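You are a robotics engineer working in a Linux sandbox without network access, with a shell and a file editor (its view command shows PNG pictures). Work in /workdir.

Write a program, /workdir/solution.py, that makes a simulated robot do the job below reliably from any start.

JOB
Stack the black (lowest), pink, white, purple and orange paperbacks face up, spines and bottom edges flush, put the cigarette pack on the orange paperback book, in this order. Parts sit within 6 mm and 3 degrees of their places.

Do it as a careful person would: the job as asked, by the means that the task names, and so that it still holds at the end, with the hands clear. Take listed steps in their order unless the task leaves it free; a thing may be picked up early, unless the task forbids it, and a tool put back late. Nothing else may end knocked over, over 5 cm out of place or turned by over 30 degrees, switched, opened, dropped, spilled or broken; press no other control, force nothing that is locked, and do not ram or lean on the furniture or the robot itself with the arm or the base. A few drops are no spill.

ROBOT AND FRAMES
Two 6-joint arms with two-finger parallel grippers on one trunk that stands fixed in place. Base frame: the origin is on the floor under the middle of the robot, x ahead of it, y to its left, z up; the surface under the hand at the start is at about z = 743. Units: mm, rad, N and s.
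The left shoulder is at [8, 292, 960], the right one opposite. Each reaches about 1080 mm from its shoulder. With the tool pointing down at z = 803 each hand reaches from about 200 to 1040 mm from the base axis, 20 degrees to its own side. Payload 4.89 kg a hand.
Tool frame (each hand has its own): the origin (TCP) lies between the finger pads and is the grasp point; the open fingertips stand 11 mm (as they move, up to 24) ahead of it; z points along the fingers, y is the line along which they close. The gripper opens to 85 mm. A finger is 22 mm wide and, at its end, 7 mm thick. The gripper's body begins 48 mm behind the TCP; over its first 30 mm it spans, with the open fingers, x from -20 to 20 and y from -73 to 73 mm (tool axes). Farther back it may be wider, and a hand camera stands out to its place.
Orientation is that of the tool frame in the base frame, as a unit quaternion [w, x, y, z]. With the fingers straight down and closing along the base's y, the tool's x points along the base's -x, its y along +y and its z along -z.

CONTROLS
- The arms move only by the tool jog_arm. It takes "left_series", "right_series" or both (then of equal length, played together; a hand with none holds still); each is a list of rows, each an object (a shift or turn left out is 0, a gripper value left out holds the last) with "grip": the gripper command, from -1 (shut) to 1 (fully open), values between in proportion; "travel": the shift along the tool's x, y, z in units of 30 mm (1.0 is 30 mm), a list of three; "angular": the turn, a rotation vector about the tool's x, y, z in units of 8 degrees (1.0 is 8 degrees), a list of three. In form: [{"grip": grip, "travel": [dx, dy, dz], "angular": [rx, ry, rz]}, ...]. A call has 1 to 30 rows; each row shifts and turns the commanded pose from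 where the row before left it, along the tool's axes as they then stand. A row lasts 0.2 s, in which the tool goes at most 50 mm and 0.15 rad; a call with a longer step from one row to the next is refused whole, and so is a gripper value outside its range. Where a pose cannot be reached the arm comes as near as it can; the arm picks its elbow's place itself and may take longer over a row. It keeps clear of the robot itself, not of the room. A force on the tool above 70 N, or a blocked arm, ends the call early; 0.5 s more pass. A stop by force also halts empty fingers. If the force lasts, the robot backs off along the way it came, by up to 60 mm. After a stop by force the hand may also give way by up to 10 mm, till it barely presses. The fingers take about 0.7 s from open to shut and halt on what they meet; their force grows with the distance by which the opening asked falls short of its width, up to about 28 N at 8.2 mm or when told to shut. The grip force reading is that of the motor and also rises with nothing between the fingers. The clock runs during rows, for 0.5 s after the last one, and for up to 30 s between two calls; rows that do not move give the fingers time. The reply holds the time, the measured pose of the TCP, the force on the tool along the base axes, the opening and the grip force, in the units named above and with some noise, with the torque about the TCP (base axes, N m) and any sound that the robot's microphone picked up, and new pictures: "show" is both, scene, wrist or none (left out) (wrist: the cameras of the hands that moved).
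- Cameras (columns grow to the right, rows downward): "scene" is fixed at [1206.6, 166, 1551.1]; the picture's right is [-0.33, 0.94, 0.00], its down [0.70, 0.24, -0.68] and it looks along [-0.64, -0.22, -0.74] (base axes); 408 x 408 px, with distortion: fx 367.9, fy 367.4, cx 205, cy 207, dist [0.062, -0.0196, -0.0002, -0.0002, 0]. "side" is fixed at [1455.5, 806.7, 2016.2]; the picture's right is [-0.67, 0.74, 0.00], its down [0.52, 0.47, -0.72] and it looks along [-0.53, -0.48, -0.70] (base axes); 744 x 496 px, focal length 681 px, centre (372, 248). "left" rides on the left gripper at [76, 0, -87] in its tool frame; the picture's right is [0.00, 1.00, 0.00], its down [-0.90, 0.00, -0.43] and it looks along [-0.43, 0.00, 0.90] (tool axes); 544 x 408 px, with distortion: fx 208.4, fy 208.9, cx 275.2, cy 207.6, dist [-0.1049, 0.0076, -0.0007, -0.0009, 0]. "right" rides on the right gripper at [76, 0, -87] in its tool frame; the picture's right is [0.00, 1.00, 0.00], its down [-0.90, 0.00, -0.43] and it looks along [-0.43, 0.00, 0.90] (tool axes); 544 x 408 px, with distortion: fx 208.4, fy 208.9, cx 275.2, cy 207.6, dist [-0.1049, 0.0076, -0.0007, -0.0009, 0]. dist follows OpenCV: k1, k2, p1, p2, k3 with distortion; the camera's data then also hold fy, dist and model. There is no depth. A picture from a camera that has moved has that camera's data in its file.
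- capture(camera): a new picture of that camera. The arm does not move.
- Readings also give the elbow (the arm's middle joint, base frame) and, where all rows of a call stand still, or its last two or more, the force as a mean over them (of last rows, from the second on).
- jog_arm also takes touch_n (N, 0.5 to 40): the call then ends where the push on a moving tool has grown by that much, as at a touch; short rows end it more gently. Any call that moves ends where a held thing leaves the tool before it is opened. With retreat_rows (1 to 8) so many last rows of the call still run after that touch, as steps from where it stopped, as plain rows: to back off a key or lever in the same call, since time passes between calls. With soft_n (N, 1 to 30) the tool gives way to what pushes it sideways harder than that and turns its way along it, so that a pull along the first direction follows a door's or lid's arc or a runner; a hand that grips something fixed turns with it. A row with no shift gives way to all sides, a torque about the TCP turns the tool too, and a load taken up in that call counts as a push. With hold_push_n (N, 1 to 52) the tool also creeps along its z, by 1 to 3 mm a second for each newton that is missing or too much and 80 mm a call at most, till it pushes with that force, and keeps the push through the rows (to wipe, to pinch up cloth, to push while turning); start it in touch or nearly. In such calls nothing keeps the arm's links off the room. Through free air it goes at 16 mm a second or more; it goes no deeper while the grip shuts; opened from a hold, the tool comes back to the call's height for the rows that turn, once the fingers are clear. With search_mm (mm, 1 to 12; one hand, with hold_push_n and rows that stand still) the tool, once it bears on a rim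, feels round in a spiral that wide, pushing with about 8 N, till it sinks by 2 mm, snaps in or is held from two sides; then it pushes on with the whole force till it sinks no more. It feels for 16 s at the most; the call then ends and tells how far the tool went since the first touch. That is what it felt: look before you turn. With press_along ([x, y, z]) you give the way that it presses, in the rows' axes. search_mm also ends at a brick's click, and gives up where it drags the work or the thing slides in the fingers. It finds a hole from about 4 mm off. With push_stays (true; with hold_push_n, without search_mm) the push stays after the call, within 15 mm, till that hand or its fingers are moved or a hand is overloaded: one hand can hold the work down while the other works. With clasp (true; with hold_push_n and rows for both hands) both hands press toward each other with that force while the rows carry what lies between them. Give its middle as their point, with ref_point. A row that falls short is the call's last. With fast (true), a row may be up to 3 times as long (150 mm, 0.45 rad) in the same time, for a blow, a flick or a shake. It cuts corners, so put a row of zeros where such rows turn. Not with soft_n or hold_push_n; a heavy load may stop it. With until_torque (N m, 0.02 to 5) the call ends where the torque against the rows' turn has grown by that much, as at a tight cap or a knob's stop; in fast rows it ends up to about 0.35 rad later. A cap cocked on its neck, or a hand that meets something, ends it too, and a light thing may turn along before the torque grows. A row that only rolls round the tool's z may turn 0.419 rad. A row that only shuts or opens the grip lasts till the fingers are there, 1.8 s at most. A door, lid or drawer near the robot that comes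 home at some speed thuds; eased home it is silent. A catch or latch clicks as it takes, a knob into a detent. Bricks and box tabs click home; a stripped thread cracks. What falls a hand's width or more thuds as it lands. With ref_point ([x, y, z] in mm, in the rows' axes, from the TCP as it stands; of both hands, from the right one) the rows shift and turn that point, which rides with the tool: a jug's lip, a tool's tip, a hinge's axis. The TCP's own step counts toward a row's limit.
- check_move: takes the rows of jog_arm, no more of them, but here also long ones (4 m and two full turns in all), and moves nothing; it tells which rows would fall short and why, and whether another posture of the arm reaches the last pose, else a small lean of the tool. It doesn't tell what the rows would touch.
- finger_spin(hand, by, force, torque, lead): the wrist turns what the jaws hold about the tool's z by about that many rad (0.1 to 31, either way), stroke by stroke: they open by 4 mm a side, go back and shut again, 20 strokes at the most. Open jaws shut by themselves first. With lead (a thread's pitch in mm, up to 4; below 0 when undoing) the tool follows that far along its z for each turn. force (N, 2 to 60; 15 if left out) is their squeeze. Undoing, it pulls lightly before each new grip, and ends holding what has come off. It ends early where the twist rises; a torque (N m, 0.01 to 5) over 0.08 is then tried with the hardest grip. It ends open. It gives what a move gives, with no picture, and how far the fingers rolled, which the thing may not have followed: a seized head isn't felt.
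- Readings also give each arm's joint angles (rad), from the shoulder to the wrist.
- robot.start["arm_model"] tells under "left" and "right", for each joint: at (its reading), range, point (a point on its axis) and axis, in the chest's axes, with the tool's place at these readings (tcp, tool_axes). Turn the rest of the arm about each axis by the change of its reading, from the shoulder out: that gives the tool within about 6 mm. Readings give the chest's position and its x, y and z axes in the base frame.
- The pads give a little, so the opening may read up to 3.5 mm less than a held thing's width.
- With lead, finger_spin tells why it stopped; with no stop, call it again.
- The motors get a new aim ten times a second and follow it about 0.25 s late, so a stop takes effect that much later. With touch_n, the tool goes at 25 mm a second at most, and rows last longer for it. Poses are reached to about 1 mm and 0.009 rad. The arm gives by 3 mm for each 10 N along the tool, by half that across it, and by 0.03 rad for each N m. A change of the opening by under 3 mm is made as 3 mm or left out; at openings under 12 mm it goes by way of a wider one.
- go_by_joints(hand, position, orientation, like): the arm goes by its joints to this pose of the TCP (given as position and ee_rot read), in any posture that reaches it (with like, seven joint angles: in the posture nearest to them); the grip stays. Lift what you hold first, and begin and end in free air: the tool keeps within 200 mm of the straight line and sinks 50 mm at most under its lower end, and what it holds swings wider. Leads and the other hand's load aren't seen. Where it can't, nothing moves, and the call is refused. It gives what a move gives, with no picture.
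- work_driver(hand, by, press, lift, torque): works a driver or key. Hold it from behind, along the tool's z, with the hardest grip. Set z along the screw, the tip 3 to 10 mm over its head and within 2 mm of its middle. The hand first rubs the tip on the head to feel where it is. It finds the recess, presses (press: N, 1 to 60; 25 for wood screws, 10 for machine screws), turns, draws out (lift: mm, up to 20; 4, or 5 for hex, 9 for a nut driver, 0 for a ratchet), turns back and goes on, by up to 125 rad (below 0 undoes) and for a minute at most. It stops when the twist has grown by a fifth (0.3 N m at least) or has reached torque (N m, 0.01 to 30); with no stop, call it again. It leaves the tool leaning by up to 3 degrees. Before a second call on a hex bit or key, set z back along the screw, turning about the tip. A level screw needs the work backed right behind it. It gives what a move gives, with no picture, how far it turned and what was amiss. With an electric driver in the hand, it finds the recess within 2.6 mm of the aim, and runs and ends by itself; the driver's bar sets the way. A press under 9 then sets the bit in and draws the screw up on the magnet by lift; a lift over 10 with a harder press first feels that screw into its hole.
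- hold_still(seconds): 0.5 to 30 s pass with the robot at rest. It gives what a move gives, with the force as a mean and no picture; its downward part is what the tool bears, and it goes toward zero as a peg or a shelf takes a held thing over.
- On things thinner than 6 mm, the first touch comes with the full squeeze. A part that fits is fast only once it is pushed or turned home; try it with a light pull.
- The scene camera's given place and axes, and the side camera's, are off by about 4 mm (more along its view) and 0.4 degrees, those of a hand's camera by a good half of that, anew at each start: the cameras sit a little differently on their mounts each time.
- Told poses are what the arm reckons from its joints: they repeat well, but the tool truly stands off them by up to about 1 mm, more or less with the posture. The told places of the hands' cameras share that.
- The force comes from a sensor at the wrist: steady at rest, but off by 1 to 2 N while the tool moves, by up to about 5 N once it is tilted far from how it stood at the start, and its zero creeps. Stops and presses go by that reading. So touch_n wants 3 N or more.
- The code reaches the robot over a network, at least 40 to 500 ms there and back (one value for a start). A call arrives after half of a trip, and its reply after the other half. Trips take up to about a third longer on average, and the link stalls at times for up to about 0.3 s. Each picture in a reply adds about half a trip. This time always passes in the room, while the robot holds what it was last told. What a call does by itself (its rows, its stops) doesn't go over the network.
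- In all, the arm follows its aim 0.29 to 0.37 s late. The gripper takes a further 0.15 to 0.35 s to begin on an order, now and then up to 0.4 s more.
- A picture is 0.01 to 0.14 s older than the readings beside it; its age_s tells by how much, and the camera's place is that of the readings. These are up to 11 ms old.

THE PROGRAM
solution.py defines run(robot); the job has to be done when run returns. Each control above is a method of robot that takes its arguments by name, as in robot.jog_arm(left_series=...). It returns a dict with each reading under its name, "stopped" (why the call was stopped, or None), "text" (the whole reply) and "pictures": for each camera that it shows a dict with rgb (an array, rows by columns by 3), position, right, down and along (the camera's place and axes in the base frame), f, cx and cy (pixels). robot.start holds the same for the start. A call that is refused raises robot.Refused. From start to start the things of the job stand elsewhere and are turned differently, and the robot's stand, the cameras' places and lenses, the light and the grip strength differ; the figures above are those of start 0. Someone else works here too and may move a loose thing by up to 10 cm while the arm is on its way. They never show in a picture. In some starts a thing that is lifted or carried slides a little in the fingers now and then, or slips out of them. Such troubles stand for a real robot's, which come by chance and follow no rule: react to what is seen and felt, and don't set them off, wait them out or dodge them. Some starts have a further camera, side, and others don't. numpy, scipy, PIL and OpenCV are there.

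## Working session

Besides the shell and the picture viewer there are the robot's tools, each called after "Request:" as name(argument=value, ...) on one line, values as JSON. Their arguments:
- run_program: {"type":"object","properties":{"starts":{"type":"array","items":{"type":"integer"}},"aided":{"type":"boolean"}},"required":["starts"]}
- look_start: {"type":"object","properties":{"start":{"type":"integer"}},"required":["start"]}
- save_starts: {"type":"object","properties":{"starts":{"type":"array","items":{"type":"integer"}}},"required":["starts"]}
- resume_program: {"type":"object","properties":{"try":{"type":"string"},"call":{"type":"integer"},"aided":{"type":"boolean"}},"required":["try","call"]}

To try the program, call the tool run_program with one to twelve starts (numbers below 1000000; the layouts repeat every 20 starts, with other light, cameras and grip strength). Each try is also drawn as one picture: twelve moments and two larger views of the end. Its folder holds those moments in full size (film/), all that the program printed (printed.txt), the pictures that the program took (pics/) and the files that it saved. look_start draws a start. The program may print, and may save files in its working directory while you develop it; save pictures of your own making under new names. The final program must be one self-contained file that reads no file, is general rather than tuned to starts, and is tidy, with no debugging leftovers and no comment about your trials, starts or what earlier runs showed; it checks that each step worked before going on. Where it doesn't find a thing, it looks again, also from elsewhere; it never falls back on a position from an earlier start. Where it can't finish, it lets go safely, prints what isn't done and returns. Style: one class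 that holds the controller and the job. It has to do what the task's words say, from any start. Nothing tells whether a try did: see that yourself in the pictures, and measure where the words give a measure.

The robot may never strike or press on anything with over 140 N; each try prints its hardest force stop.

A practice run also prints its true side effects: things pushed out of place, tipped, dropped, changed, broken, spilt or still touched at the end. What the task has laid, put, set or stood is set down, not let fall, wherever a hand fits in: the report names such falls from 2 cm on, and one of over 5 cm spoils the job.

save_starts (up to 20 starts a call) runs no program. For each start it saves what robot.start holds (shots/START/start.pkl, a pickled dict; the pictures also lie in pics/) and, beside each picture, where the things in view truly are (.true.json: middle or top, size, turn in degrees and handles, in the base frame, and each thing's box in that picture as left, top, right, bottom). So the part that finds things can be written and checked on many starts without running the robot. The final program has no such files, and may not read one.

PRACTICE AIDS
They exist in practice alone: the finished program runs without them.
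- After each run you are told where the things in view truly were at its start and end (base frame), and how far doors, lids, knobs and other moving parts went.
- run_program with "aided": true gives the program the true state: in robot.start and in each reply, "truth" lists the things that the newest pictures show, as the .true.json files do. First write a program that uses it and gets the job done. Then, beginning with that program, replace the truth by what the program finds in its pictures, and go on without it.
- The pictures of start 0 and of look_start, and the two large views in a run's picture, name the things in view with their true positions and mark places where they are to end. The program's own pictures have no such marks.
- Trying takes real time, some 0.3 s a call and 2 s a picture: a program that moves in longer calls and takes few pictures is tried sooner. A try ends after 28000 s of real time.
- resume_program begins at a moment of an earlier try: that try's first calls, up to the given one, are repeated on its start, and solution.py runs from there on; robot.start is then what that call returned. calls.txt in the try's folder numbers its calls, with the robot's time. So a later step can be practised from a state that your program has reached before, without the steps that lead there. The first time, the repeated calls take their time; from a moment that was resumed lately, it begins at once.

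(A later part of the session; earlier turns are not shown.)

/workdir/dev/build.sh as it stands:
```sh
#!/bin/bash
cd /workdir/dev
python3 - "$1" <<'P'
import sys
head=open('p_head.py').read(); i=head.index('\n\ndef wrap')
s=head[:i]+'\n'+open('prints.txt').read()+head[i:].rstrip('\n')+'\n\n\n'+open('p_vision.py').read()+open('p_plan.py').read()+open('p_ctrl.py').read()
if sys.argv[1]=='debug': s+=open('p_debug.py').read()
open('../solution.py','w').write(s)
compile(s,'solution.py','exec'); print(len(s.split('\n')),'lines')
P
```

```bash
cd /workdir; cat dev/p_ctrl.py | head -380
```

```text
# ---------------------------------------------------------------- hand geometry
# A stance is [x, y, z of the TCP, heading of the tool's x, lean of the wrist toward that heading].


def tool_axes(heading, lean):
    return turn_z(heading) @ np.diag([1, -1, -1]) @ Rotation.from_rotvec([0, -lean, 0]).as_matrix()


def tips_ahead(opening):
    """How far the fingertips stand ahead of the TCP."""
    return 24 - 13 * ((opening - 10) / 75) ** 2


def tip_stance(point, height, heading, lean=0.0, opening=85, edge=0.0):
    """The stance with the lowest fingertip edge at a height and the tips' point at tool x = edge over a point."""
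    tip = [*point[:2], TABLE_Z + height + (FINGER / 2 - edge) * np.sin(lean)]
    return np.array([*(tip - tool_axes(heading, lean) @ [edge, 0, tips_ahead(opening)]), heading, lean])


def clasp_stances(centre, half, height):
    """Both hands facing each other, their fingers' inner edges half a span from a centre [x, y, heading]."""
    return {hand: tip_stance(centre[:2] + half * unit(centre[2] + outward), height, centre[2] + outward,
                             CLASP_LEAN, edge=-FINGER / 2) for hand, outward in (("left", 0), ("right", np.pi))}


def clasp_centre(spot, side):
    return np.array([spot[0], spot[1], QUARTER + wrap(spot[2] + (side - 1) * QUARTER)])


def blend(starts, ends, shares):
    """Stances on the way from starts to ends; two hands go round each other rather than across."""
    paths = {hand: starts[hand] + np.outer(shares, ends[hand] - starts[hand]) for hand in ends}
    if len(ends) == 2:
        spans = [stances["left"][:2] - stances["right"][:2] for stances in (starts, ends)]
        length = np.interp(shares, [0, 1], [np.linalg.norm(span) for span in spans])
        angle = np.interp(shares, [0, 1], [np.arctan2(-span[0], span[1]) for span in spans]) + QUARTER
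        middle, arm = (paths["left"][:, :2] + paths["right"][:, :2]) / 2, unit(angle) * length[:, None] / 2
        paths["left"][:, :2], paths["right"][:, :2] = middle + arm, middle - arm
    return paths


def turned_short(change):
    return np.array([change[0], change[1], wrap(change[2])])


def carrying_way(start, end, half_x, half_y, others):
    """The stops (centre, tip height) of a straight way for a load of half sizes, low over what lies beneath."""
    legs = int(max(np.linalg.norm(end[:2] - start[:2]) / 130, abs(end[2] - start[2]) / np.radians(20))) + 1
    heights = []
    for leg in range(legs):
        swept = boxes(start + np.outer((leg + np.linspace(0, 1, 6)) / legs, end - start), half_x, half_y)
        tops = [thing.top for thing in others.values() if np.isfinite(thing.top) and gap(swept, thing.box).min() < 25]
        heights.append(max(tops + [21]) + 11)
    return [(start + (end - start) * leg / legs, max(heights[max(leg - 1, 0):leg + 1])) for leg in range(legs + 1)]


def spot_of(pose):
    return pose[[0, 1, 5]]


def offset(name, spot, other):
    """How far the worst corner of a thing lies from where it would at another spot."""
    return np.linalg.norm(corners(name, spot) - corners(name, other), axis=1).max()


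# ---------------------------------------------------------------- the job


class BookStacker:
    """Drives both arms, keeps track of the things on the table and builds the stack."""

    def __init__(self, robot):
        self.robot = robot
        self.reading = robot.start
        self.models = {name: make_model(name) for name in SIZES}
        self.mounts = {camera: np.zeros(6) for camera in CAMERAS}
        self.layout, self.area, self.stack = {}, None, []
        self.aims = {hand: self.measured(hand) for hand in BASES}
        self.stances = {hand: np.array([0, 0, 0, np.pi, 0]) for hand in BASES}
        self.openings = {hand: None for hand in BASES}
        self.placings = {name: 0 for name in ORDER}
        self.drift = np.zeros(3)  # from where the hands put a book to where the cameras then see it
        self.doubted, self.grip = None, None
        self.sync()

    # ------------------------------------------------------------ moving

    def measured(self, hand):
        w, x, y, z = self.reading[hand + "_ee_rot"]
        return np.array(self.reading[hand + "_position"], float), Rotation.from_quat([x, y, z, w]).as_matrix()

    def measured_stance(self, hand):
        position, axes = self.measured(hand)
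        heading = self.stances[hand][3] + wrap(np.arctan2(axes[1, 0], axes[0, 0]) - self.stances[hand][3])
        return np.array([*position, heading, np.arcsin(-axes[2, 0])])

    def force(self, hand):
        return np.array(self.reading[hand + "_force"], float)

    def sync(self):
        """Takes the measured poses as the start of the next rows; small turns of the tool are mostly tracking error."""
        for hand in BASES:
            position, axes = self.measured(hand)
            stray = Rotation.from_matrix(axes @ self.aims[hand][1].T)
            share = 1.0 if stray.magnitude() > 0.011 else 0.15
            self.aims[hand] = position, Rotation.from_rotvec(share * stray.as_rotvec()).as_matrix() @ self.aims[hand][1]
            self.stances[hand] = self.measured_stance(hand)

    def move(self, targets, pace=35, turn=0.12, rest=0, **options):
        """One move of the hands to stances, at pace mm and turn rad a row; tells whether it ran to its end."""
        changes = [targets[hand] - self.stances[hand] for hand in targets]
        count = int(max(max(np.linalg.norm(change[:3]) / pace, abs(change[3:]).sum() / turn) for change in changes)) + 1
        while True:
            paths = blend(self.stances, targets, np.linspace(0, 1, count + 1))
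            if max(np.linalg.norm(np.diff(path[:, :3], axis=0), axis=1).max() for path in paths.values()) <= pace:
                break
            count += 1
        return self.follow({hand: path[1:] for hand, path in paths.items()}, rest, **options)

    def follow(self, paths, rest=0, **options):
        """Takes the hands through stances, one a row; tells whether they ran to the end."""
        series = {}
        for hand, path in paths.items():
            rows = []
            for stance in path:
                (position, axes), self.aims[hand] = self.aims[hand], (stance[:3], tool_axes(*stance[3:]))
                shift = axes.T @ (stance[:3] - position)
                turn = Rotation.from_matrix(axes.T @ self.aims[hand][1]).as_rotvec(degrees=True)
                rows.append({"travel": (shift / 30).tolist(), "angular": (turn / 8).tolist()})
            series[hand + "_series"] = rows + [{}] * rest
            self.stances[hand] = path[-1].copy()
        for first in range(0, len(rows) + rest, 30):
            part = {key: rows[first:first + 30] for key, rows in series.items()}
            self.reading = self.robot.jog_arm(**part, **options)
            if self.reading["stopped"]:
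                self.sync()
                return False
        return True

    def travel(self, targets, tolerance=3.0, pace=35):
        """Moves through free air until the hands are at their stances; tells whether they got there."""
        for _ in range(3):
            self.sync()
            self.move(targets, pace=pace, rest=1)
            errors = np.array([self.measured_stance(hand) - targets[hand] for hand in targets])
            if np.linalg.norm(errors[:, :3], axis=1).max() < tolerance and abs(errors[:, 3:]).max() < 0.015:
                return True
        return False

    def rise(self):
        """Brings low hands straight up to where they clear everything."""
        self.sync()
        height = TABLE_Z + HOVER + tips_ahead(85)
        low = {hand: np.array([*stance[:2], height, *stance[3:]])
               for hand, stance in self.stances.items() if stance[2] < height - 5}
        if low:
            self.travel(low, tolerance=8, pace=20)

    def set_opening(self, hand, *openings):
        """Takes a gripper through openings, with a halt at each."""
        if self.openings[hand] != openings[-1]:
            rows = [row for opening in openings for row in ({"grip": opening / 42.5 - 1}, {})]
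            self.reading = self.robot.jog_arm(**{hand + "_series": rows + [{}] * 2})
            self.openings[hand] = openings[-1]

    def parked(self, hand):
        side = np.sign(BASES[hand][1])
        return np.array([470, 350 * side, TABLE_Z + 230, np.pi - 0.6 * side, 0])

    def with_other_parked(self, hand, stance):
        return {other: stance if other == hand else self.parked(other) for other in BASES}

    # ------------------------------------------------------------ looking

    def take_pictures(self, names=CAMERAS):
        views = [make_view(name, self.robot.capture(camera=name)["pictures"][name]) for name in names]
        return [(view, self.mounts[view.name]) for view in views]

    def record(self, name, pose, sightings=()):
        """Enters a seen pose into the layout, as lying flat on the table or on another thing, or as leaning."""
        thickness, spot = SIZES[name][2], spot_of(pose)
        level, tilt = pose[2] - TABLE_Z - thickness, np.hypot(*pose[3:5])
        beneath = [thing for other, thing in without(self.layout, name).items()
                   if other in ORDER and level > thing.level + 2 and gap(outline(name, spot), thing.box) < 4]
        support = max([thing.top for thing in beneath if gap(boxes(spot, 0, 0), thing.box) < -3], default=0)
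        if all(thing.top <= support and not thing.leaning for thing in beneath):
            flat = abs(level - support) < 8
        else:
            flat = abs(level - support) < 3.5 and tilt < np.radians(6 if name == PACK else 1.5)
        if flat:
            pose, level, tilt = np.array([*pose[:2], TABLE_Z + support + thickness, 0, 0, pose[5]]), support, 0
            pose = fit(pose, sightings, 0.01) if sightings else pose
        self.layout[name] = SimpleNamespace(
            pose=pose, spot=spot_of(pose), box=outline(name, spot_of(pose)), level=level,
            top=level + thickness + tilt * SIZES[name][1] / 2, leaning=not flat, fixed=False)

    def expect(self, name, spot, level):
        """Enters where a thing that was just moved should be, until it is seen."""
        self.record(name, np.array([spot[0], spot[1], TABLE_Z + level + SIZES[name][2], 0, 0, spot[2]]))

    def locate(self, name, cameras):
        """A thing's pose and sightings, near where it was or else anywhere in the pictures; None if it is not seen."""
        model, thing = self.models[name], self.layout[name]
        pose, sightings = track(model, cameras, thing.pose)
        if coverage(model, sightings) > 0.4:
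            return pose, sightings
        if things_on(name, self.layout):
            return None
        pose = discover(model, cameras, sorted({round(thing.pose[2]), round(TABLE_Z + SIZES[name][2])}))
        pose, sightings = (None, []) if pose is None else track(model, cameras, pose)
        return (pose, sightings) if sightings else None

    def look(self, target=None, held=None):
        """Updates the target and all things that have moved from new pictures; tells whether the target was seen."""
        cameras = self.take_pictures()
        covered = [name for name in self.stack if things_on(name, without(self.layout, held, PACK))]
        found = {name: self.locate(name, cameras) for name in ORDER if name != held and name not in covered}
        for name in sorted(filter(found.get, found), key=lambda name: found[name][0][2] - SIZES[name][2]):
            (pose, sightings), thing = found[name], self.layout[name]
            moved = offset(name, spot_of(fit(thing.pose, sightings, 0.01)), thing.spot)
            if name == target or moved > (8 if name in self.stack else 4):
                self.stack = [other for other in self.stack if other != name]
                self.record(name, pose, sightings)
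        return found.get(target) is not None

    def go_to_survey_stop(self, stop):
        self.rise()
        self.travel({hand: np.array([*place, np.radians(heading), 0]) for hand, (*place, heading) in zip(BASES, stop)})

    def find(self, name):
        """Looks for a thing from where the hands are, then from one survey stop after another.

        Tells whether the first look was enough.
        """
        if self.look(name):
            return True
        for stop in SURVEY:
            self.go_to_survey_stop(stop)
            if self.look(name):
                return False
        raise RuntimeError(f"the {self.title(name)} is not to be seen")

    def survey(self):
        """Finds the table and all things, and calibrates the cameras on them."""
        cameras, poses, table = [], {}, None
        for count, stop in enumerate(SURVEY, 1):
            self.go_to_survey_stop(stop)
            fresh = self.take_pictures()
            cameras += fresh
            table = find_table(cameras)
            for name, model in self.models.items():
                if name not in poses:
                    pose = discover(model, fresh, [TABLE_Z + SIZES[name][2]])
                    if pose is not None:
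                        poses[name] = pose
            if count >= 3 and table is not None and len(poses) == len(SIZES):
                break
        missing = [self.title(name) for name in ORDER if name not in poses] + ["table"] * (table is None)
        if missing:
            raise RuntimeError("not found: " + ", ".join(missing))
        things, pile = [], poses.pop(PILE, None)
        for name, pose in poses.items():
            alone = all(gap(outline(name, spot_of(pose)), outline(other, spot_of(poses[other]))) > -15
                        for other in ORDER if other != name)
            pose = np.array([*pose[:2], TABLE_Z + SIZES[name][2], 0, 0, pose[5]]) if alone else pose
            things.append((pose, alone, sightings_apart(self.models[name], cameras, pose)))
        self.mounts, fitted = calibrate(things)
        poses = dict(zip(poses, fitted))
        cameras = [(view, self.mounts[view.name]) for view, _ in cameras]
        found = {name: track(self.models[name], cameras, poses[name]) for name in ORDER}
        for name in sorted(found, key=lambda name: found[name][0][2] - SIZES[name][2]):
            self.record(name, *found[name])
        self.area = work_area(table, self.layout)
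        self.add_obstacle(boxes(np.array([table[0], table[1] + WORK_DEPTH + 500, 0]), 1000, 500), np.inf)
        if pile is not None:
            pile = np.array([*pile[:2], TABLE_Z + SIZES[PILE][2], 0, 0, pile[5]])
            pile = fit(pile, sightings_apart(self.models[PILE], cameras, pile), 0.01)
            self.add_obstacle(outline(PILE, spot_of(pile), PILE_MARGIN), SIZES[PILE][2])

    def add_obstacle(self, box, top):
        obstacle = SimpleNamespace(box=box, level=0, top=top, leaning=False, fixed=True)
        self.layout[f"obstacle {len(self.layout)}"] = obstacle

    def hover(self, name, stances_over):
        """Brings the hands over a thing and looks at it; tells whether it is still as planned for.

        stances_over(spot, height) gives the hands' stances with the fingertips at a height.
        """
        planned, stack = self.layout[name], list(self.stack)
        stances = stances_over(planned.spot, HOVER + planned.level / 4)
        self.rise()
        self.travel(stances, tolerance=10)
        stayed = self.find(name)
        seen = self.layout[name]
        unchanged = (offset(name, seen.spot, planned.spot) < 9 and abs(seen.level - planned.level) < 4
                     and seen.leaning == planned.leaning and self.stack == stack)
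        if unchanged and not stayed:
            self.travel(stances, tolerance=10)
        return unchanged

    def close_in(self, name, stances_over):
        """Hovers, then goes down to just above the thing for a last look, which may put the step off once."""
        if not self.hover(name, stances_over):
            return False
        seen, model = self.layout[name], self.models[name]
        self.travel(stances_over(seen.spot, max(seen.top, 21) + 24), tolerance=1.0, pace=25)
        pose, sightings = track(model, self.take_pictures(BASES), seen.pose)
        unmoved = coverage(model, sightings) > 0.15 and offset(name, spot_of(pose), seen.spot) < 4
        self.doubted = None if unmoved or self.doubted == name else name
        return self.doubted is None

    def descend(self, targets):
        """Lowers the fingers beside a thing, feeling their way; tells whether nothing was in it.

        Unless a new look explains what they came down on, its place is avoided from then on.
        """
        self.sync()
        if self.move({hand: stance + [0, 0, 1.5, 0, 0] for hand, stance in targets.items()}, pace=5, touch_n=5):
            self.travel(targets, tolerance=0.8, pace=4)
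            return True
        hand, before = max(targets, key=lambda hand: self.force(hand)[2]), dict(self.layout)
        position, axes = self.measured(hand)
        tips = position + axes[:, 2] * tips_ahead(self.openings[hand])
        fingers = boxes(np.array([*tips[:2], self.stances[hand][3]]), 5, self.openings[hand] / 2 + 7)
        self.rise()
        self.look()
        if all(offset(name, before[name].spot, self.layout[name].spot) < 3 for name in ORDER):
            self.add_obstacle(fingers, max(tips[2] - TABLE_Z, 15))
        return False

    # ------------------------------------------------------------ pushing and dragging

    def push(self, name, hand, quarter, side, way):
        """Slides a thing along a way of spots, with the fingers of one hand behind an edge."""
        thing, opening, places = self.layout[name], push_opening(name), push_places(name, way, side, quarter)
        thin = {key: other for key, other in self.layout.items() if other.top <= SIZES[name][2] - PUSH_FACE}
        beneath = [other.top for key, other in thin.items() if finger_room(places, opening, {key: other}, 0).min() < 10]
        height = max(beneath, default=0) + 2.5
        lean, middle = push_lean(hand, places)[0].max(), easy_heading(hand, places[0])
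        first = middle + wrap(places[0, 2] - middle)
        overhang = (thing.top - height) * np.tan(lean)
        if quarter % 2:
            depth, edge = opening / 2 + FINGER_BACK, overhang * np.cos(lean)
        else:
            depth, edge = (overhang, FINGER / 2) if quarter else (0, -FINGER / 2)

        def stance(spot, tips, back=FINGER_GAP):
            point = facing(name, spot, side, depth + back)
            return tip_stance(point, tips, first + wrap(spot[2] - way[0, 2]), lean, opening, edge)

        def lookout(spot, tips):
            return self.with_other_parked(hand, stance(spot, tips, -60 if quarter == 2 else 0))

        self.set_opening(hand, opening)
        if not self.hover(name, lookout):
            return
        spots = way + np.outer(np.linspace(1, 0, len(way)), turned_short(self.layout[name].spot - way[0]))
        self.travel({hand: stance(spots[0], max(thing.top, 21) + 24)}, tolerance=1.5, pace=25)
        if not self.descend({hand: stance(spots[0], height)}):
            return
        self.sync()
        if self.follow({hand: [stance(spot, height, 0) for spot in spots]}, touch_n=12):
            self.expect(name, spots[-1], 0)
        self.sync()
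        backward = unit(self.stances[hand][3] - quarter * QUARTER)
        self.move({hand: self.stances[hand] + [*(8 * backward), 1, 0, 0]}, pace=4)
        self.rise()
        self.find(name)

    def drag(self, name, hand, heading, lean, end):
        """Slides a thing toward a spot under the fingertips of one hand."""
        opening, press = push_opening(name), PACK_DRAG_PRESS if name == PACK else DRAG_PRESS

        def stance(spot, height):
            return tip_stance(shifted(spot, 0, PACK_GRASP * (name == PACK)), height, heading, lean, opening)

        self.set_opening(hand, opening)
        if not self.close_in(name, lambda spot, height: self.with_other_parked(hand, stance(spot, height))):
```

```bash
cd /workdir; cat dev/p_ctrl.py | tail -n +381
```

```text
            return
        thing = self.layout[name]
        face = thing.pose[2] - TABLE_Z
        self.sync()
        touched = not self.move({hand: stance(thing.spot, face - 6)}, pace=3, touch_n=4)
        if touched and abs(self.stances[hand][2] - stance(thing.spot, face)[2]) < 6:
            self.move({hand: self.stances[hand]}, rest=4, hold_push_n=press)
            self.move({hand: self.stances[hand] + [*(end - thing.spot)[:2], 0, 0, 0]}, pace=7, hold_push_n=press)
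            self.expect(name, end, thing.level)
        self.rise()
        self.find(name)

    # ------------------------------------------------------------ carrying books

    def hold(self, grip, centre, height, squeeze=SQUEEZE, pace=14):
        """Moves a clasp to a centre [x, y, heading] and tip height, and notes how the arms gave way, for the next move.

        Gives the largest error that was left. Once the book is no longer held, it does nothing.
        """
        grip.depth += (squeeze - grip.squeeze) / CLASP_STIFFNESS
        grip.centre, grip.height, grip.squeeze = centre, height, squeeze
        targets = clasp_stances(centre + [0, 0, grip.turn], grip.half - grip.depth, height)
        for hand in BASES:
            targets[hand][:3] += turn_z(centre[2]) @ grip.trims[hand]
        grip.held = grip.held and self.move(targets, pace=pace, turn=0.055, rest=2)
        ideal, errors, loads = clasp_stances(centre, grip.half, height), {}, {}
        for hand in BASES:
            position, axes = self.measured(hand)
            bend = (axes - tool_axes(*ideal[hand][3:])) @ [-FINGER / 2, 0, tips_ahead(85)]
            errors[hand] = turn_z(-centre[2]) @ (position - ideal[hand][:3] + bend)
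            loads[hand] = turn_z(-centre[2]) @ (self.force(hand) - grip.unloaded[hand])
        pressing, narrowed = (loads["left"][0] - loads["right"][0]) / 2, errors["right"][0] - errors["left"][0]
        grip.held = grip.held and narrowed < 7 and pressing > 0.3 * squeeze
        if not grip.held:
            return 0.0
        twist = np.mean([self.measured_stance(hand)[3] - ideal[hand][3] for hand in BASES])
        errors["left"][0] = errors["right"][0] = (errors["left"][0] + errors["right"][0]) / 2
        grip.borne = max(load[2] for load in loads.values())
        for hand in BASES:
            grip.trims[hand] = np.clip(grip.trims[hand] - 0.8 * errors[hand], -10, 10)
        grip.turn -= 0.7 * twist
        grip.depth = min(grip.depth + 0.7 * (squeeze - pressing) / CLASP_STIFFNESS, 15)
        return max(abs(error).max() for error in errors.values())

    def convey(self, grip, end):
        """Carries the clasped book to a centre, low over what lies on the way."""
        (start, height), *stops = carrying_way(grip.centre, end, grip.half + FINGER, grip.across,
                                               without(self.layout, grip.name))
        if grip.height < height - 2:
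            self.hold(grip, start, height, pace=8)
        for centre, height in stops if (start != end).any() else ():
            self.hold(grip, centre, height)

    def clasp(self, name, side):
        """Lowers the fingers beside a book and squeezes it; gives the state of the clasp, or None."""
        half, across = SIZES[name][side % 2] / 2, SIZES[name][1 - side % 2] / 2
        for hand in BASES:
            self.set_opening(hand, 85)

        def stances(spot, height):
            return clasp_stances(clasp_centre(spot, side), half + FINGER_GAP, height)

        if not self.close_in(name, stances):
            return None
        thing = self.layout[name]
        height = thing.level + TIP_CLEARANCE
        if not self.descend(stances(thing.spot, height)):
            return None
        grip = self.grip = SimpleNamespace(
            name=name, side=side, half=half, across=across, held=True, squeeze=0, depth=0.0, turn=0.0,
            trims={hand: np.zeros(3) for hand in BASES}, unloaded={hand: self.force(hand) for hand in BASES})
        for squeeze in (SQUEEZE / 2, SQUEEZE):
            self.hold(grip, clasp_centre(thing.spot, side), height, squeeze, pace=2)
        return grip

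    def let_go(self):
        """Takes both hands outward, off whatever is between them."""
        self.sync()
        apart = {hand: stance + [*(16 * unit(stance[3])), 1, 0, 0] for hand, stance in self.stances.items()}
        self.travel(apart, pace=4)
        self.grip = None

    def set_down(self, grip, centre, level, insist):
        """Lowers the clasped book onto a level and eases the fingers off it; tells whether it did.

        Unless told to insist, it keeps hold of a book that comes down on something too early.
        """
        height = level + TIP_CLEARANCE
        for above, pace in ((3, 5), (-0.3, 1.5)):
            for _ in range(4):
                error = self.hold(grip, centre, height + above, pace=pace)
                if not grip.held or (above > 0 and grip.borne > 6 and not insist):
                    return False
                if error < 0.7:
                    break
        for squeeze in (SQUEEZE / 2, 0):
            common = (grip.trims["left"] + grip.trims["right"]) / 2
            for hand in BASES:
                grip.trims[hand] = common + (grip.trims[hand] - common) * squeeze / grip.squeeze
            self.hold(grip, centre, height, squeeze, pace=1.5)
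        self.travel(clasp_stances(centre, grip.half + FINGER_GAP, height + 1), pace=2.5)
        self.grip = None
        return True

    def stack_is_unmoved(self, cameras):
        top = self.stack[-1]
        pose, sightings = track(self.models[top], cameras, self.layout[top].pose)
        return coverage(self.models[top], sightings) > 0.12 and offset(top, spot_of(pose), self.layout[top].spot) < 7

    def centre_for(self, grip, goal, cameras):
        """The clasp's centre that brings its book to a goal, allowing for it if the book has slid in the fingers."""
        model, centre = self.models[grip.name], clasp_centre(goal, grip.side)
        face = TABLE_Z + grip.height - TIP_CLEARANCE + SIZES[grip.name][2]
        due = np.array([*grip.centre[:2], face, 0, 0, grip.centre[2] - grip.side * QUARTER])
        pose, sightings = track(model, cameras, due)
        slid = clasp_centre(spot_of(pose), grip.side) - grip.centre
        if coverage(model, sightings) < 0.3 or np.linalg.norm(slid[:2]) < 6:
            return centre
        return centre - turn_z(centre[2] - grip.centre[2]) @ (slid * [1, 1, 0])

    def pause_before(self, grip, goal, level):
        """A centre beside the stack from which the cameras still see its top."""
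        pauses = np.array([shifted(clasp_centre(goal, grip.side), along) for along in (-120, 120, -90, 90)])
        costs = clasp_costs(grip.name, pauses - [0, 0, grip.side * QUARTER], level, {})[:, grip.side] + [0, 0, 0.3, 0.3]
        costs += np.linalg.norm(pauses[:, :2] - grip.centre[:2], axis=1) / 1500
        return pauses[np.argmin(costs)] if np.isfinite(costs.min()) else grip.centre

    def free_place(self, grip, wanted):
        """The wanted spot if the clasped book can still be put on the table there, else a near one where it can."""
        others = without(self.layout, grip.name)
        places = np.vstack([wanted, free_spots(grip.name, others, self.area)])
        shifts = np.linalg.norm(corners(grip.name, places) - corners(grip.name, wanted)[:, None], axis=2).max(axis=0)
        costs = clasp_costs(grip.name, places, 0, others)[:, grip.side] + shifts / 20
        return places[np.argmin(costs + strain(room(outline(grip.name, places), others), 8))]

    def carry(self, name, side, goal, onto_stack):
        """Carries a book to a spot on the table or on the stack, checking on the way that its place is as planned."""
        origin, stack = self.layout[name].spot, list(self.stack)
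        grip = self.clasp(name, side)
        if grip is None:
            return
        lookout, placed = grip.centre, False
        for last_try in (False, False, True):
            self.convey(grip, lookout)
            if not grip.held:
                break
            self.look(held=name)
            if onto_stack and self.stack != stack:
                onto_stack, goal = False, origin
            goal, level = (goal, stack_level(name)) if onto_stack else (self.free_place(grip, goal), 0)
            end = clasp_centre(goal, side)
            if onto_stack:
                self.convey(grip, self.pause_before(grip, goal, level))
                cameras = self.take_pictures()
                if not (last_try or self.stack_is_unmoved(cameras)):
                    continue
                end = self.centre_for(grip, goal, cameras)
            self.convey(grip, end)
            placed = self.set_down(grip, end, level, insist=last_try)
            if placed:
                break
        if placed:
            self.expect(name, goal, level)
            self.placings[name] += onto_stack
        else:
            self.let_go()
        self.rise()
        self.find(name)
        miss = (self.layout[name].spot - goal) * [1, 1, 0]
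        if placed and onto_stack and np.linalg.norm(miss) < 5:
            self.drift = (self.drift + miss) / 2

    # ------------------------------------------------------------ the pack

    @staticmethod
    def pinch_headings(hand, start, goal, onto_stack):
        """The hand's headings at taking and at putting the pack that stay farthest from its wrist's limits.

        A pack that the wrist cannot turn all the way goes onto the stack crosswise, for a second grip to finish
        the turn, and onto the table end for end.
        """
        middles = [easy_heading(hand, spot) for spot in (start, goal)]
        options = []
        for first in start[2] + QUARTER + np.pi * np.arange(-4, 5):
            for quarters in range(-4, 5, 1 if onto_stack else 2):
                second = first + wrap(goal[2] - start[2]) + quarters * QUARTER
                strained = max(abs(first - middles[0]), abs(second - middles[1]))
                options.append((strained > np.radians(168), min(quarters % 4, -quarters % 4), strained, first, second))
        return min(options)[3:]

    def carry_pack(self, hand, goal, onto_stack):
        """Pinches the pack across its width and sets it on the table or on the stack."""
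        planned, width, level = self.layout[PACK].spot, SIZES[PACK][0], stack_level(PACK) * onto_stack
        first, second = self.pinch_headings(hand, planned, goal, onto_stack)
        goal = shifted(np.array([*shifted(goal, 0, -PACK_LEAD)[:2], planned[2] + second - first]), 0, PACK_LEAD)

        def centre(spot):
            return np.array([*shifted(spot, 0, PACK_GRASP)[:2], first + wrap(spot[2] - planned[2])])

        def stance(middle, height):
            return tip_stance(middle, height, middle[2], opening=width)

        self.set_opening(hand, PACK_OPENING)
        if not self.close_in(PACK, lambda spot, height: self.with_other_parked(hand, stance(centre(spot), height))):
            return
        pack, end = self.layout[PACK], np.array([*centre(goal)[:2], second])
        if not self.descend({hand: stance(centre(pack.spot), pack.level + 3)}):
            return
        self.set_opening(hand, *PACK_PINCH)
        for middle, height in carrying_way(centre(pack.spot), end, 50, 50, without(self.layout, PACK)):
            if self.pinches_pack(hand):
                self.move({hand: stance(middle, height + 8)}, pace=20)
        if self.pinches_pack(hand):
            self.travel({hand: stance(end, level + 12)}, tolerance=1.0, pace=5)
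            self.sync()
            self.move({hand: stance(end, level + 2)}, pace=1.5, touch_n=3)
            self.expect(PACK, goal, level)
            self.placings[PACK] += onto_stack
        self.set_opening(hand, PACK_OPENING)
        self.rise()
        self.travel({hand: stance(self.stances[hand][[0, 1, 3]], HOVER + level / 4)}, tolerance=10)
        self.find(PACK)

    def pinches_pack(self, hand):
        return self.reading[hand + "_gripper_width"] > PACK_PINCH[-1] + 1.2

    # ------------------------------------------------------------ the whole job

    @staticmethod
    def title(name):
        return "cigarette pack" if name == PACK else name + " book"

    def in_place(self, name, goal):
        """Whether a thing lies in the stack as it should; the demand eases a little with each new attempt."""
        thing = self.layout[name]
        miss = turned_short(thing.spot - goal)
        error = max(np.linalg.norm(miss[:2]) / 2.5, np.degrees(abs(miss[2])) / 1.3)
        eased = min(1 + 0.25 * max(self.placings[name] - 1, 0), 1.7)
        return not thing.leaning and abs(thing.level - stack_level(name)) < 1 and error < eased

    def take_into_stack(self, name):
        self.stack.append(name)
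        self.layout[name].fixed = True

    def found_stack(self, name):
        """Measures the lowest book as the others will be measured, and starts the stack if it lies as planned."""
        planned = self.layout[name]
        side = np.argmin(clasp_costs(name, planned.spot, 0, {}))
        self.rise()
        self.travel(clasp_stances(clasp_centre(planned.spot, side), SIZES[name][side % 2] / 2, HOVER), tolerance=10)
        if self.find(name) and not self.layout[name].leaning and offset(name, self.layout[name].spot, planned.spot) < 9:
            self.take_into_stack(name)

    def build(self):
        parked = []
        for _ in range(MAX_STEPS):
            name = ORDER[len(self.stack)]
            guide = BOOKS[-1] if name == PACK else BOOKS[0]
            goal = flush(name, self.layout[guide].spot, guide)
            if self.stack and self.in_place(name, goal):
                self.take_into_stack(name)
                if name == PACK:
                    return
                continue
            mover, step = next_step(name, self.layout, self.area, goal - self.drift, parked) or (None, None)
            if mover is None:
                raise RuntimeError(f"there is no way to get the {self.title(name)} to its place")
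            parked = [] if mover == name else parked + [mover]
            if step is None:
                self.found_stack(name)
            elif step[0] == "push":
                self.push(mover, *step[1], step[2])
            elif step[0] == "drag":
                self.drag(mover, *step[1], step[2])
            elif mover == PACK:
                self.carry_pack(list(BASES)[step[1]], step[2], onto_stack=step[0] == "stack")
            else:
                self.carry(mover, step[1], step[2], onto_stack=step[0] == "stack")
        raise RuntimeError("too many attempts")

    def unload(self):
        """Lowers what the hands still hold onto what lies beneath it, and lets go."""
        grip = self.grip
        if grip is not None:
            box, others = boxes(grip.centre, grip.half, grip.across), without(self.layout, grip.name).values()
            level = max([thing.top for thing in others if thing.top < grip.height and gap(box, thing.box) < 0] + [0])
            if not self.set_down(grip, grip.centre, level, insist=True):
                self.let_go()
        for hand in BASES:
            if self.openings[hand] == PACK_PINCH[-1]:
                self.sync()
                stance = self.stances[hand]
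                self.move({hand: tip_stance(stance, 2, stance[3], opening=PACK_PINCH[-1])}, pace=3, touch_n=4)
                self.set_opening(hand, PACK_OPENING)

    def run(self):
        try:
            self.survey()
            self.build()
        except Exception as trouble:
            undone = [self.title(name) for name in ORDER if name not in self.stack]
            print(f"Stopped: {trouble}. Not in the stack: {', '.join(undone)}.")
            self.unload()
        self.rise()
        self.travel({hand: self.parked(hand) for hand in BASES}, tolerance=10)


def run(robot):
    BookStacker(robot).run()
```

```bash
cd /workdir; ls runs/036_start712; cat runs/036_start712/printed.txt; wc -l runs/036_start712/calls.txt; sed -n 150,215p runs/036_start712/calls.txt | cut -c1-220
```

```text
calls.txt
film
film.png
pics
printed.txt
solution.py
310 runs/036_start712/calls.txt
150 319.7 s capture
151 323.5 s jog_arm
152 325.2 s jog_arm
153 326.6 s jog_arm
154 328.1 s jog_arm
155 329.9 s jog_arm
156 332.0 s jog_arm
157 334.1 s jog_arm
158 335.8 s jog_arm
159 337.8 s jog_arm
160 338.0 s capture
161 338.2 s capture
162 338.4 s capture
163 345.1 s jog_arm
164 345.3 s capture
165 345.5 s capture
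166 345.8 s capture
167 348.5 s jog_arm
168 351.2 s jog_arm
169 352.5 s jog_arm
170 360.2 s jog_arm
171 361.6 s jog_arm
172 364.1 s jog_arm
173 364.2 s capture
174 364.5 s capture
175 364.7 s capture
176 370.7 s jog_arm
177 370.8 s capture
178 371.1 s capture
179 371.3 s capture
180 374.3 s jog_arm
181 374.5 s capture
182 374.7 s capture
183 378.1 s jog_arm
184 380.0 s jog_arm
185 382.2 s jog_arm
186 383.6 s jog_arm
187 385.4 s jog_arm
188 385.6 s capture
189 385.8 s capture
190 386.1 s capture
191 390.7 s jog_arm
192 390.9 s capture
193 391.1 s capture
194 391.4 s capture
195 394.1 s jog_arm
196 394.3 s capture
197 394.5 s capture
198 397.9 s jog_arm
199 399.7 s jog_arm
200 402.0 s jog_arm
201 403.3 s jog_arm
202 405.1 s jog_arm
203 405.3 s capture
204 405.5 s capture
205 405.8 s capture
206 411.2 s jog_arm
207 411.4 s capture
208 411.6 s capture
209 411.8 s capture
210 414.9 s jog_arm
211 416.1 s jog_arm
212 416.3 s capture
213 416.5 s capture
214 419.9 s jog_arm
215 421.7 s jog_arm
```

```bash
cd /workdir; bash dev/build.sh debug; cat dev/p_vision.py
```

```text
1646 lines
# ---------------------------------------------------------------- seeing
# A pose is [x, y, z, tilt about x, tilt about y, yaw] of the middle of a top face (mm, rad).
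# In a thing's own frame x runs from the spine to the fore-edge and y from the foot to the head.


def axes_of(pose):
    return Rotation.from_rotvec([pose[3], pose[4], 0]).as_matrix() @ turn_z(pose[5])


def on_face(pose, points):
    """Base-frame places of points given in the plane of a top face."""
    return pose[:3] + points @ axes_of(pose)[:, :2].T


def make_view(name, picture):
    rgb = picture["rgb"].astype(np.float32)
    return SimpleNamespace(
        name=name, rgb=rgb, grey=rgb.mean(axis=2), position=np.array(picture["position"], float),
        axes=np.array([picture[key] for key in ("right", "down", "along")], float),
        focal=np.array([picture["f"], picture.get("fy", picture["f"])]),
        centre=np.array([picture["cx"], picture["cy"]]), dist=picture.get("dist", np.zeros(5)))


def in_camera(view, mount, points):
    """Points in the camera's axes; mount is the camera's shift and turn from its told place."""
    told = (points - view.position) @ view.axes.T
    return (told - mount[:3]) @ Rotation.from_rotvec(mount[3:]).as_matrix()


def sample(view, mount, points, image):
    """The image's values at a grid of base-frame points, and which of them are in the picture."""
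    local = in_camera(view, mount, points)
    depth = np.maximum(local[..., 2], 1e-3)
    a, b = local[..., 0] / depth, local[..., 1] / depth
    r2 = np.minimum(a * a + b * b, 4.5)
    k1, k2, p1, p2, k3 = view.dist
    radial = 1 + r2 * (k1 + r2 * (k2 + r2 * k3))
    u = view.focal[0] * (a * radial + 2 * p1 * a * b + p2 * (r2 + 2 * a * a)) + view.centre[0]
    v = view.focal[1] * (b * radial + 2 * p2 * a * b + p1 * (r2 + 2 * b * b)) + view.centre[1]
    inside = (r2 < 4.5) & (u > 1) & (v > 1) & (u < image.shape[1] - 2) & (v < image.shape[0] - 2)
    u, v = (np.clip(w, -5, 2000).astype(np.float32) for w in (u, v))
    return cv2.remap(image, u, v, cv2.INTER_CUBIC, borderMode=cv2.BORDER_REPLICATE), inside


def face_grid(width, length, cell):
    """Cell middles over a face, laid out like a picture of it with the head at the top."""
    columns, rows = round(width / cell), round(length / cell)
    return np.dstack(np.meshgrid((np.arange(columns) - (columns - 1) / 2) * cell,
                                 ((rows - 1) / 2 - np.arange(rows)) * cell))


def blur(image, sigma):
    return cv2.GaussianBlur(image, (0, 0), sigma)


def contrast(image, floor):
    """Fine detail at an even strength, whatever the light, shade or glare."""
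    detail = blur(image, 0.8) - blur(image, 3.0)
    return detail / np.sqrt(blur(detail * detail, 4.0) + floor ** 2)


def make_model(name):
    """A thing's print, prepared as turned stencils for searching and as patches for measuring."""
    width, length, _ = SIZES[name]
    ink = np.frombuffer(zlib.decompress(base64.b64decode(PRINTS[name])), np.uint8)
    ink = ink.reshape((length + 1) // 2, (width + 1) // 2).astype(np.float32)
    fine = cv2.resize(ink, (width, length), interpolation=cv2.INTER_CUBIC)
    reach, stride = (9, 8) if name == PACK else (13, 13)
    grid, patches = face_grid(width, length, 1), []
    for row in range(reach + 2, length - reach - 2, stride):
        for column in range(reach + 2, width - reach - 2, stride):
            patch = fine[row - reach:row + reach + 1, column - reach:column + reach + 1]
            slopes = np.array(np.gradient(blur(patch, 1.0)))[:, 3:-3, 3:-3].reshape(2, -1)
            weak, strong = np.linalg.eigvalsh(slopes @ slopes.T / slopes.shape[1])
            if weak > 0.008 and weak > 0.08 * strong:
                patches.append((row - reach, column - reach, patch, grid[row, column]))
    cell = 2.0 if name == PACK else 2.5
    coarse = contrast(cv2.resize(fine, None, fx=1 / cell, fy=1 / cell, interpolation=cv2.INTER_AREA), 0.25)
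    side = int(np.hypot(*coarse.shape)) // 2 * 2 + 1
    middle, stencils = (np.array(coarse.shape[::-1]) - 1) / 2, []
    for degrees in range(0, 360, 8 if name == PACK else 4):
        warp = cv2.getRotationMatrix2D(tuple(middle), degrees, 1.0)
        warp[:, 2] += side // 2 - middle
        stencils.append((np.radians(degrees), cv2.warpAffine(coarse, warp, (side, side)) / np.sum(coarse ** 2)))
    return SimpleNamespace(width=width, length=length, patches=patches, cell=cell, coarse=coarse, stencils=stencils)


def search(model, view, mount, height, count=3):
    """The level poses at a height whose print is most like the picture."""
    middle = view.position + view.axes[2] * (height - view.position[2]) / view.axes[2, 2]
    span = min(4.0 * (view.position[2] - height), 1100)
    grid = face_grid(span, span, model.cell) + middle[:2]
    plan, inside = sample(view, mount, np.dstack([grid, np.full(grid.shape[:2], height)]), view.grey)
    pad = len(model.stencils[0][1]) // 2
    plan = np.pad(contrast(plan, 2.0) * inside, pad)
    best, yaws = np.full(grid.shape[:2], -1.0), np.zeros(grid.shape[:2])
    for yaw, stencil in model.stencils:
        score = cv2.matchTemplate(plan, stencil, cv2.TM_CCORR)
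        yaws[score > best] = yaw
        best = np.maximum(best, score)
    poses = []
    for _ in range(count):
        at = np.unravel_index(np.argmax(best), best.shape)
        poses.append(np.array([*grid[at], height, 0, 0, yaws[at]]))
        best[np.linalg.norm(grid - grid[at], axis=2) < 15] = -1
    return poses


def nudge(model, view, mount, pose, radius=30):
    """The pose slid in its own plane to where the whole print is most like the picture."""
    cells, (rows, columns) = round(radius / model.cell), model.coarse.shape
    grid = face_grid((columns + 2 * cells) * model.cell, (rows + 2 * cells) * model.cell, model.cell)
    flat, inside = sample(view, mount, on_face(pose, grid), view.grey)
    score = cv2.matchTemplate(contrast(flat, 2.0) * inside, model.coarse, cv2.TM_CCORR)
    row, column = np.unravel_index(np.argmax(score), score.shape)
    return np.array([*on_face(pose, np.array([column - cells, cells - row]) * model.cell), *pose[3:]])


def match(model, view, mount, pose, radius):
    """Finds the print's patches near a pose; each row is a patch's x and y and its ray in the camera."""
    grid = face_grid(model.width + 2 * radius, model.length + 2 * radius, 1)
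    flat, inside = sample(view, mount, on_face(pose, grid), view.grey)
    flat -= blur(flat, 12)
    marks = []
    for row, column, patch, point in model.patches:
        size = len(patch) + 2 * radius
        window = np.s_[row:row + size, column:column + size]
        if inside[window].mean() < 0.9:
            continue
        score = cv2.matchTemplate(flat[window], patch, cv2.TM_CCOEFF_NORMED)
        i, j = np.unravel_index(np.argmax(score), score.shape)
        if score[i, j] > 0.62 and 0 < i < 2 * radius and 0 < j < 2 * radius:
            down, right = (0.5 * (s[0] - s[2]) / min(s[0] - 2 * s[1] + s[2], -1e-6)
                           for s in (score[i - 1:i + 2, j], score[i, j - 1:j + 2]))
            marks.append([*point, point[0] + j + right - radius, point[1] - (i + down - radius)])
    marks = np.reshape(marks, (-1, 4))
    rays = in_camera(view, mount, on_face(pose, marks[:, 2:]))
    return np.hstack([marks[:, :2], rays[:, :2] / rays[:, 2:]])


def misfit(view, mount, pose, marks):
    """How many pixels the marks lie from where a pose would put them."""
    local = in_camera(view, mount, on_face(pose, marks[:, :2]))
    return (local[:, :2] / local[:, 2:] - marks[:, 2:]) * view.focal[0]


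def fit(pose, sightings, slack):
    """The pose that best explains (view, mount, marks) sightings; slack is how freely it may rise and tilt."""
    def residuals(change):
        errors = [misfit(view, mount, pose + change, marks).ravel() for view, mount, marks in sightings]
        return np.concatenate(errors + [change[2:5] / [5.0, 0.05, 0.05] * 0.3 / slack])

    scale = [1, 1, 1, 0.01, 0.01, 0.01]
    rough = least_squares(residuals, np.zeros(6), x_scale=scale, loss="soft_l1", f_scale=0.5, max_nfev=8)
    return pose + least_squares(residuals, rough.x, x_scale=scale, loss="cauchy", f_scale=0.5, max_nfev=8).x


def track(model, cameras, pose):
    """Refines a rough pose in (view, mount) cameras; gives it with the sightings that agree with it."""
    sightings = []
    for radius in (8, 4, 3):
        sightings = [(view, mount, match(model, view, mount, pose, radius)) for view, mount in cameras]
        sightings = [sighting for sighting in sightings if len(sighting[2]) >= 2]
        if sum(len(marks) for _, _, marks in sightings) < 5:
            return pose, []
        pose = fit(pose, sightings, 1.0)
    agreed = [(view, mount, marks[np.linalg.norm(misfit(view, mount, pose, marks), axis=1) < 1.0])
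              for view, mount, marks in sightings]
    return pose, [sighting for sighting in agreed if len(sighting[2]) >= 2]


def coverage(model, sightings):
    """The share of a print's patches that the sightings hold."""
    return len({tuple(point) for _, _, marks in sightings for point in marks[:, :2]}) / len(model.patches)


def discover(model, cameras, heights):
    """Searches the cameras' pictures for a print; gives its pose as the first camera that finds it tells, or None."""
    for height in heights:
        for camera in cameras:
            tries = [track(model, [camera], pose) for pose in search(model, *camera, height)]
            pose, sightings = max(tries, key=lambda found: coverage(model, found[1]))
            if coverage(model, sightings) > 0.45:
                return pose
    return None


def calibrate(things):
    """Each camera's mount, such that all (pose, lies flat, sightings) agree from whichever side they were seen.

    Gives the mounts and the things' poses.
    """
    def unpack(values):
        rows = values.reshape(-1, 6)
        return dict(zip(CAMERAS, rows)), rows[len(CAMERAS):]

    def residuals(values):
        mounts, changes = unpack(values)
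        errors = [mounts[name] / np.repeat([5.0, 0.009] if name in BASES else [12.0, 0.016], 3) for name in CAMERAS]
        for (pose, flat, sightings), change in zip(things, changes):
            errors.append(change / ([50, 50, 0.6, 0.002, 0.002, 0.5] if flat else [50, 50, 20, 0.2, 0.2, 0.5]))
            errors += [misfit(view, mounts[view.name], pose + change, marks).ravel() for view, _, marks in sightings]
        return np.concatenate(errors)

    scale = np.tile(np.repeat([1, 0.004], 3), len(CAMERAS) + len(things))
    values = 0 * scale
    for loss, spread in (("soft_l1", 2.0), ("cauchy", 0.7)):
        values = least_squares(residuals, values, x_scale=scale, loss=loss, f_scale=spread, max_nfev=8).x
    mounts, changes = unpack(values)
    return mounts, [pose + change for (pose, _, _), change in zip(things, changes)]


def sightings_apart(model, cameras, pose):
    """The good sightings of a print near a pose, found in each camera alone, since the cameras may yet disagree."""
    found = [track(model, [camera], nudge(model, *camera, pose)) for camera in cameras]
    return [sightings[0] for seen, sightings in found if coverage(model, sightings) > 0.45
            and abs(wrap(seen[5] - pose[5])) < 0.07 and np.linalg.norm(seen[:3] - pose[:3]) < 35]


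def find_table(cameras):
    """The middle of the round table, by its reddish rim; None if it is not seen."""
    cell = 4.0
    grid = face_grid(1500, 1700, cell) + [700, 0]
    redness = np.zeros(grid.shape[:2], np.float32)
    for view, mount in cameras:
        rgb, inside = sample(view, mount, np.dstack([grid, np.full(grid.shape[:2], TABLE_Z)]), view.rgb)
        redness += np.clip((rgb[..., 0] - rgb[..., 1]) / (abs(rgb.sum(axis=2)) + 30), 0, 0.15) * inside
    radius = np.linalg.norm(face_grid(2 * RIM[1] + 74, 2 * RIM[1] + 74, cell), axis=2)
    rim = (radius > RIM[0] + 3) & (radius < RIM[1] - 3)
    beside = (abs(radius - RIM[0] + 15) < 12) | (abs(radius - RIM[1] - 15) < 12)
    score = cv2.filter2D(redness, -1, rim / rim.sum() - beside / beside.sum(), borderType=cv2.BORDER_CONSTANT)
    at = np.unravel_index(np.argmax(score), score.shape)
    return grid[at] if score[at] > 2 * score[np.linalg.norm(grid - grid[at], axis=2) > 50].max() else None
```

Request:
run_program(starts=[712], aided=true)

```text
start 712: the program ran to its end; ended at 525 s after 293 calls; force stops 0; side effects: none; picture: runs/037_start712/film.png
truly, at the start (base frame, mm): black paperback book middle [657.0, -356.0, 755.0], turned 114.0 degrees; pale pink paperback book middle [572.0, -286.0, 745.0], turned 164.0 degrees; white paperback book middle [412.0, -158.0, 746.0], turned 165.0 degrees; purple paperback book middle [580.0, 75.0, 748.0], turned 78.0 degrees; orange paperback book middle [529.0, 315.0, 747.0], turned -17.0 degrees; cigarette pack middle [842.0, -80.0, 753.0], turned 50.0 degrees; cover of the purple paperback book middle [580.0, 75.0, 762.0], turned to -0.0 degrees (shut 0.0, open 180.0); front half of the purple paperback book middle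 [580.0, 75.0, 757.0], turned to -0.0 degrees (shut 0.0, open 180.0); cover of the pale pink paperback book middle [572.0, -286.0, 751.0], turned to -0.0 degrees (shut 0.0, open 180.0); front half of the pale pink paperback book middle [572.0, -286.0, 749.0], turned to -0.0 degrees (shut 0.0, open 180.0); cover of the black paperback book middle [658.0, -357.0, 771.0], turned to -0.0 degrees (shut 0.0, open 180.0); front half of the black paperback book middle [658.0, -357.0, 765.0], turned to -0.0 degrees (shut 0.0, open 180.0); cover of the white paperback book middle [412.0, -158.0, 754.0], turned to -0.0 degrees (shut 0.0, open 180.0); front half of the white paperback book middle [412.0, -158.0, 751.0], turned to -0.0 degrees (shut 0.0, open 180.0); cover of the orange paperback book middle [529.0, 315.0, 758.0], turned to -0.0 degrees (shut 0.0, open 180.0); front half of the orange paperback book middle [529.0, 315.0, 754.0], turned to -0.0 degrees (shut 0.0, open 180.0)
truly, at the end (base frame, mm): black paperback book middle [758.0, -61.0, 748.0], turned 144.0 degrees; pale pink paperback book middle [762.0, -57.0, 766.0], turned 144.0 degrees; white paperback book middle [762.0, -55.0, 776.0], turned 144.0 degrees; purple paperback book middle [780.0, -47.0, 790.0], turned 145.0 degrees; orange paperback book middle [786.0, -48.0, 809.0], turned 145.0 degrees; cigarette pack middle [788.0, -46.0, 831.0], turned 145.0 degrees; wooden book rack middle [505.0, 610.0, 808.0], turned -180.0 degrees; book middle [515.0, 685.0, 857.0], turned 90.0 degrees; cover of the yellow paperback book middle [752.0, 462.0, 775.0], turned to -0.0 degrees (shut 0.0, open 180.0); front half of the yellow paperback book middle [752.0, 462.0, 772.0], turned to -0.0 degrees (shut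 0.0, open 180.0); yellow paperback book middle [752.0, 462.0, 765.0], turned 86.0 degrees; cover of the blue paperback book middle [750.0, 465.0, 760.0], turned to -0.0 degrees (shut 0.0, open 180.0); front half of the blue paperback book middle [750.0, 465.0, 756.0], turned to -0.0 degrees (shut 0.0, open 180.0); blue paperback book middle [750.0, 465.0, 747.0], turned 94.0 degrees; cigarette pack lid middle [764.0, -81.0, 834.0], turned to -0.0 degrees (shut 0.0, open 150.0)
truly, parts that move: cover of the purple paperback book turns from 0 (shut) to 180 (open) degrees: -0 at the start, -0 to -0 on the way, -0 at the end; front half of the purple paperback book turns from 0 (shut) to 180 (open) degrees: -0 at the start, -0 to -0 on the way, -0 at the end; cover of the pale pink paperback book turns from 0 (shut) to 180 (open) degrees: -0 at the start, -0 to -0 on the way, -0 at the end; front half of the pale pink paperback book turns from 0 (shut) to 180 (open) degrees: -0 at the start, -0 to -0 on the way, -0 at the end; cover of the black paperback book turns from 0 (shut) to 180 (open) degrees: -0 at the start, -0 to -0 on the way, -0 at the end; front half of the black paperback book turns from 0 (shut) to 180 (open) degrees: -0 at the start, -0 to -0 on the way, -0 at the end; cover of the white paperback book turns from 0 (shut) to 180 (open) degrees: -0 at the start, -0 to -0 on the way, -0 at the end; front half of the white paperback book turns from 0 (shut) to 180 (open) degrees: -0 at the start, -0 to -0 on the way, -0 at the end
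errors 1.3/0 0.7/0 1.3/1 0.5/1 2.8/0
stack 6 plans 13 ['!! obstacle [749.8 462.7   1.5  70.  103. ] 3'] real 602s
```

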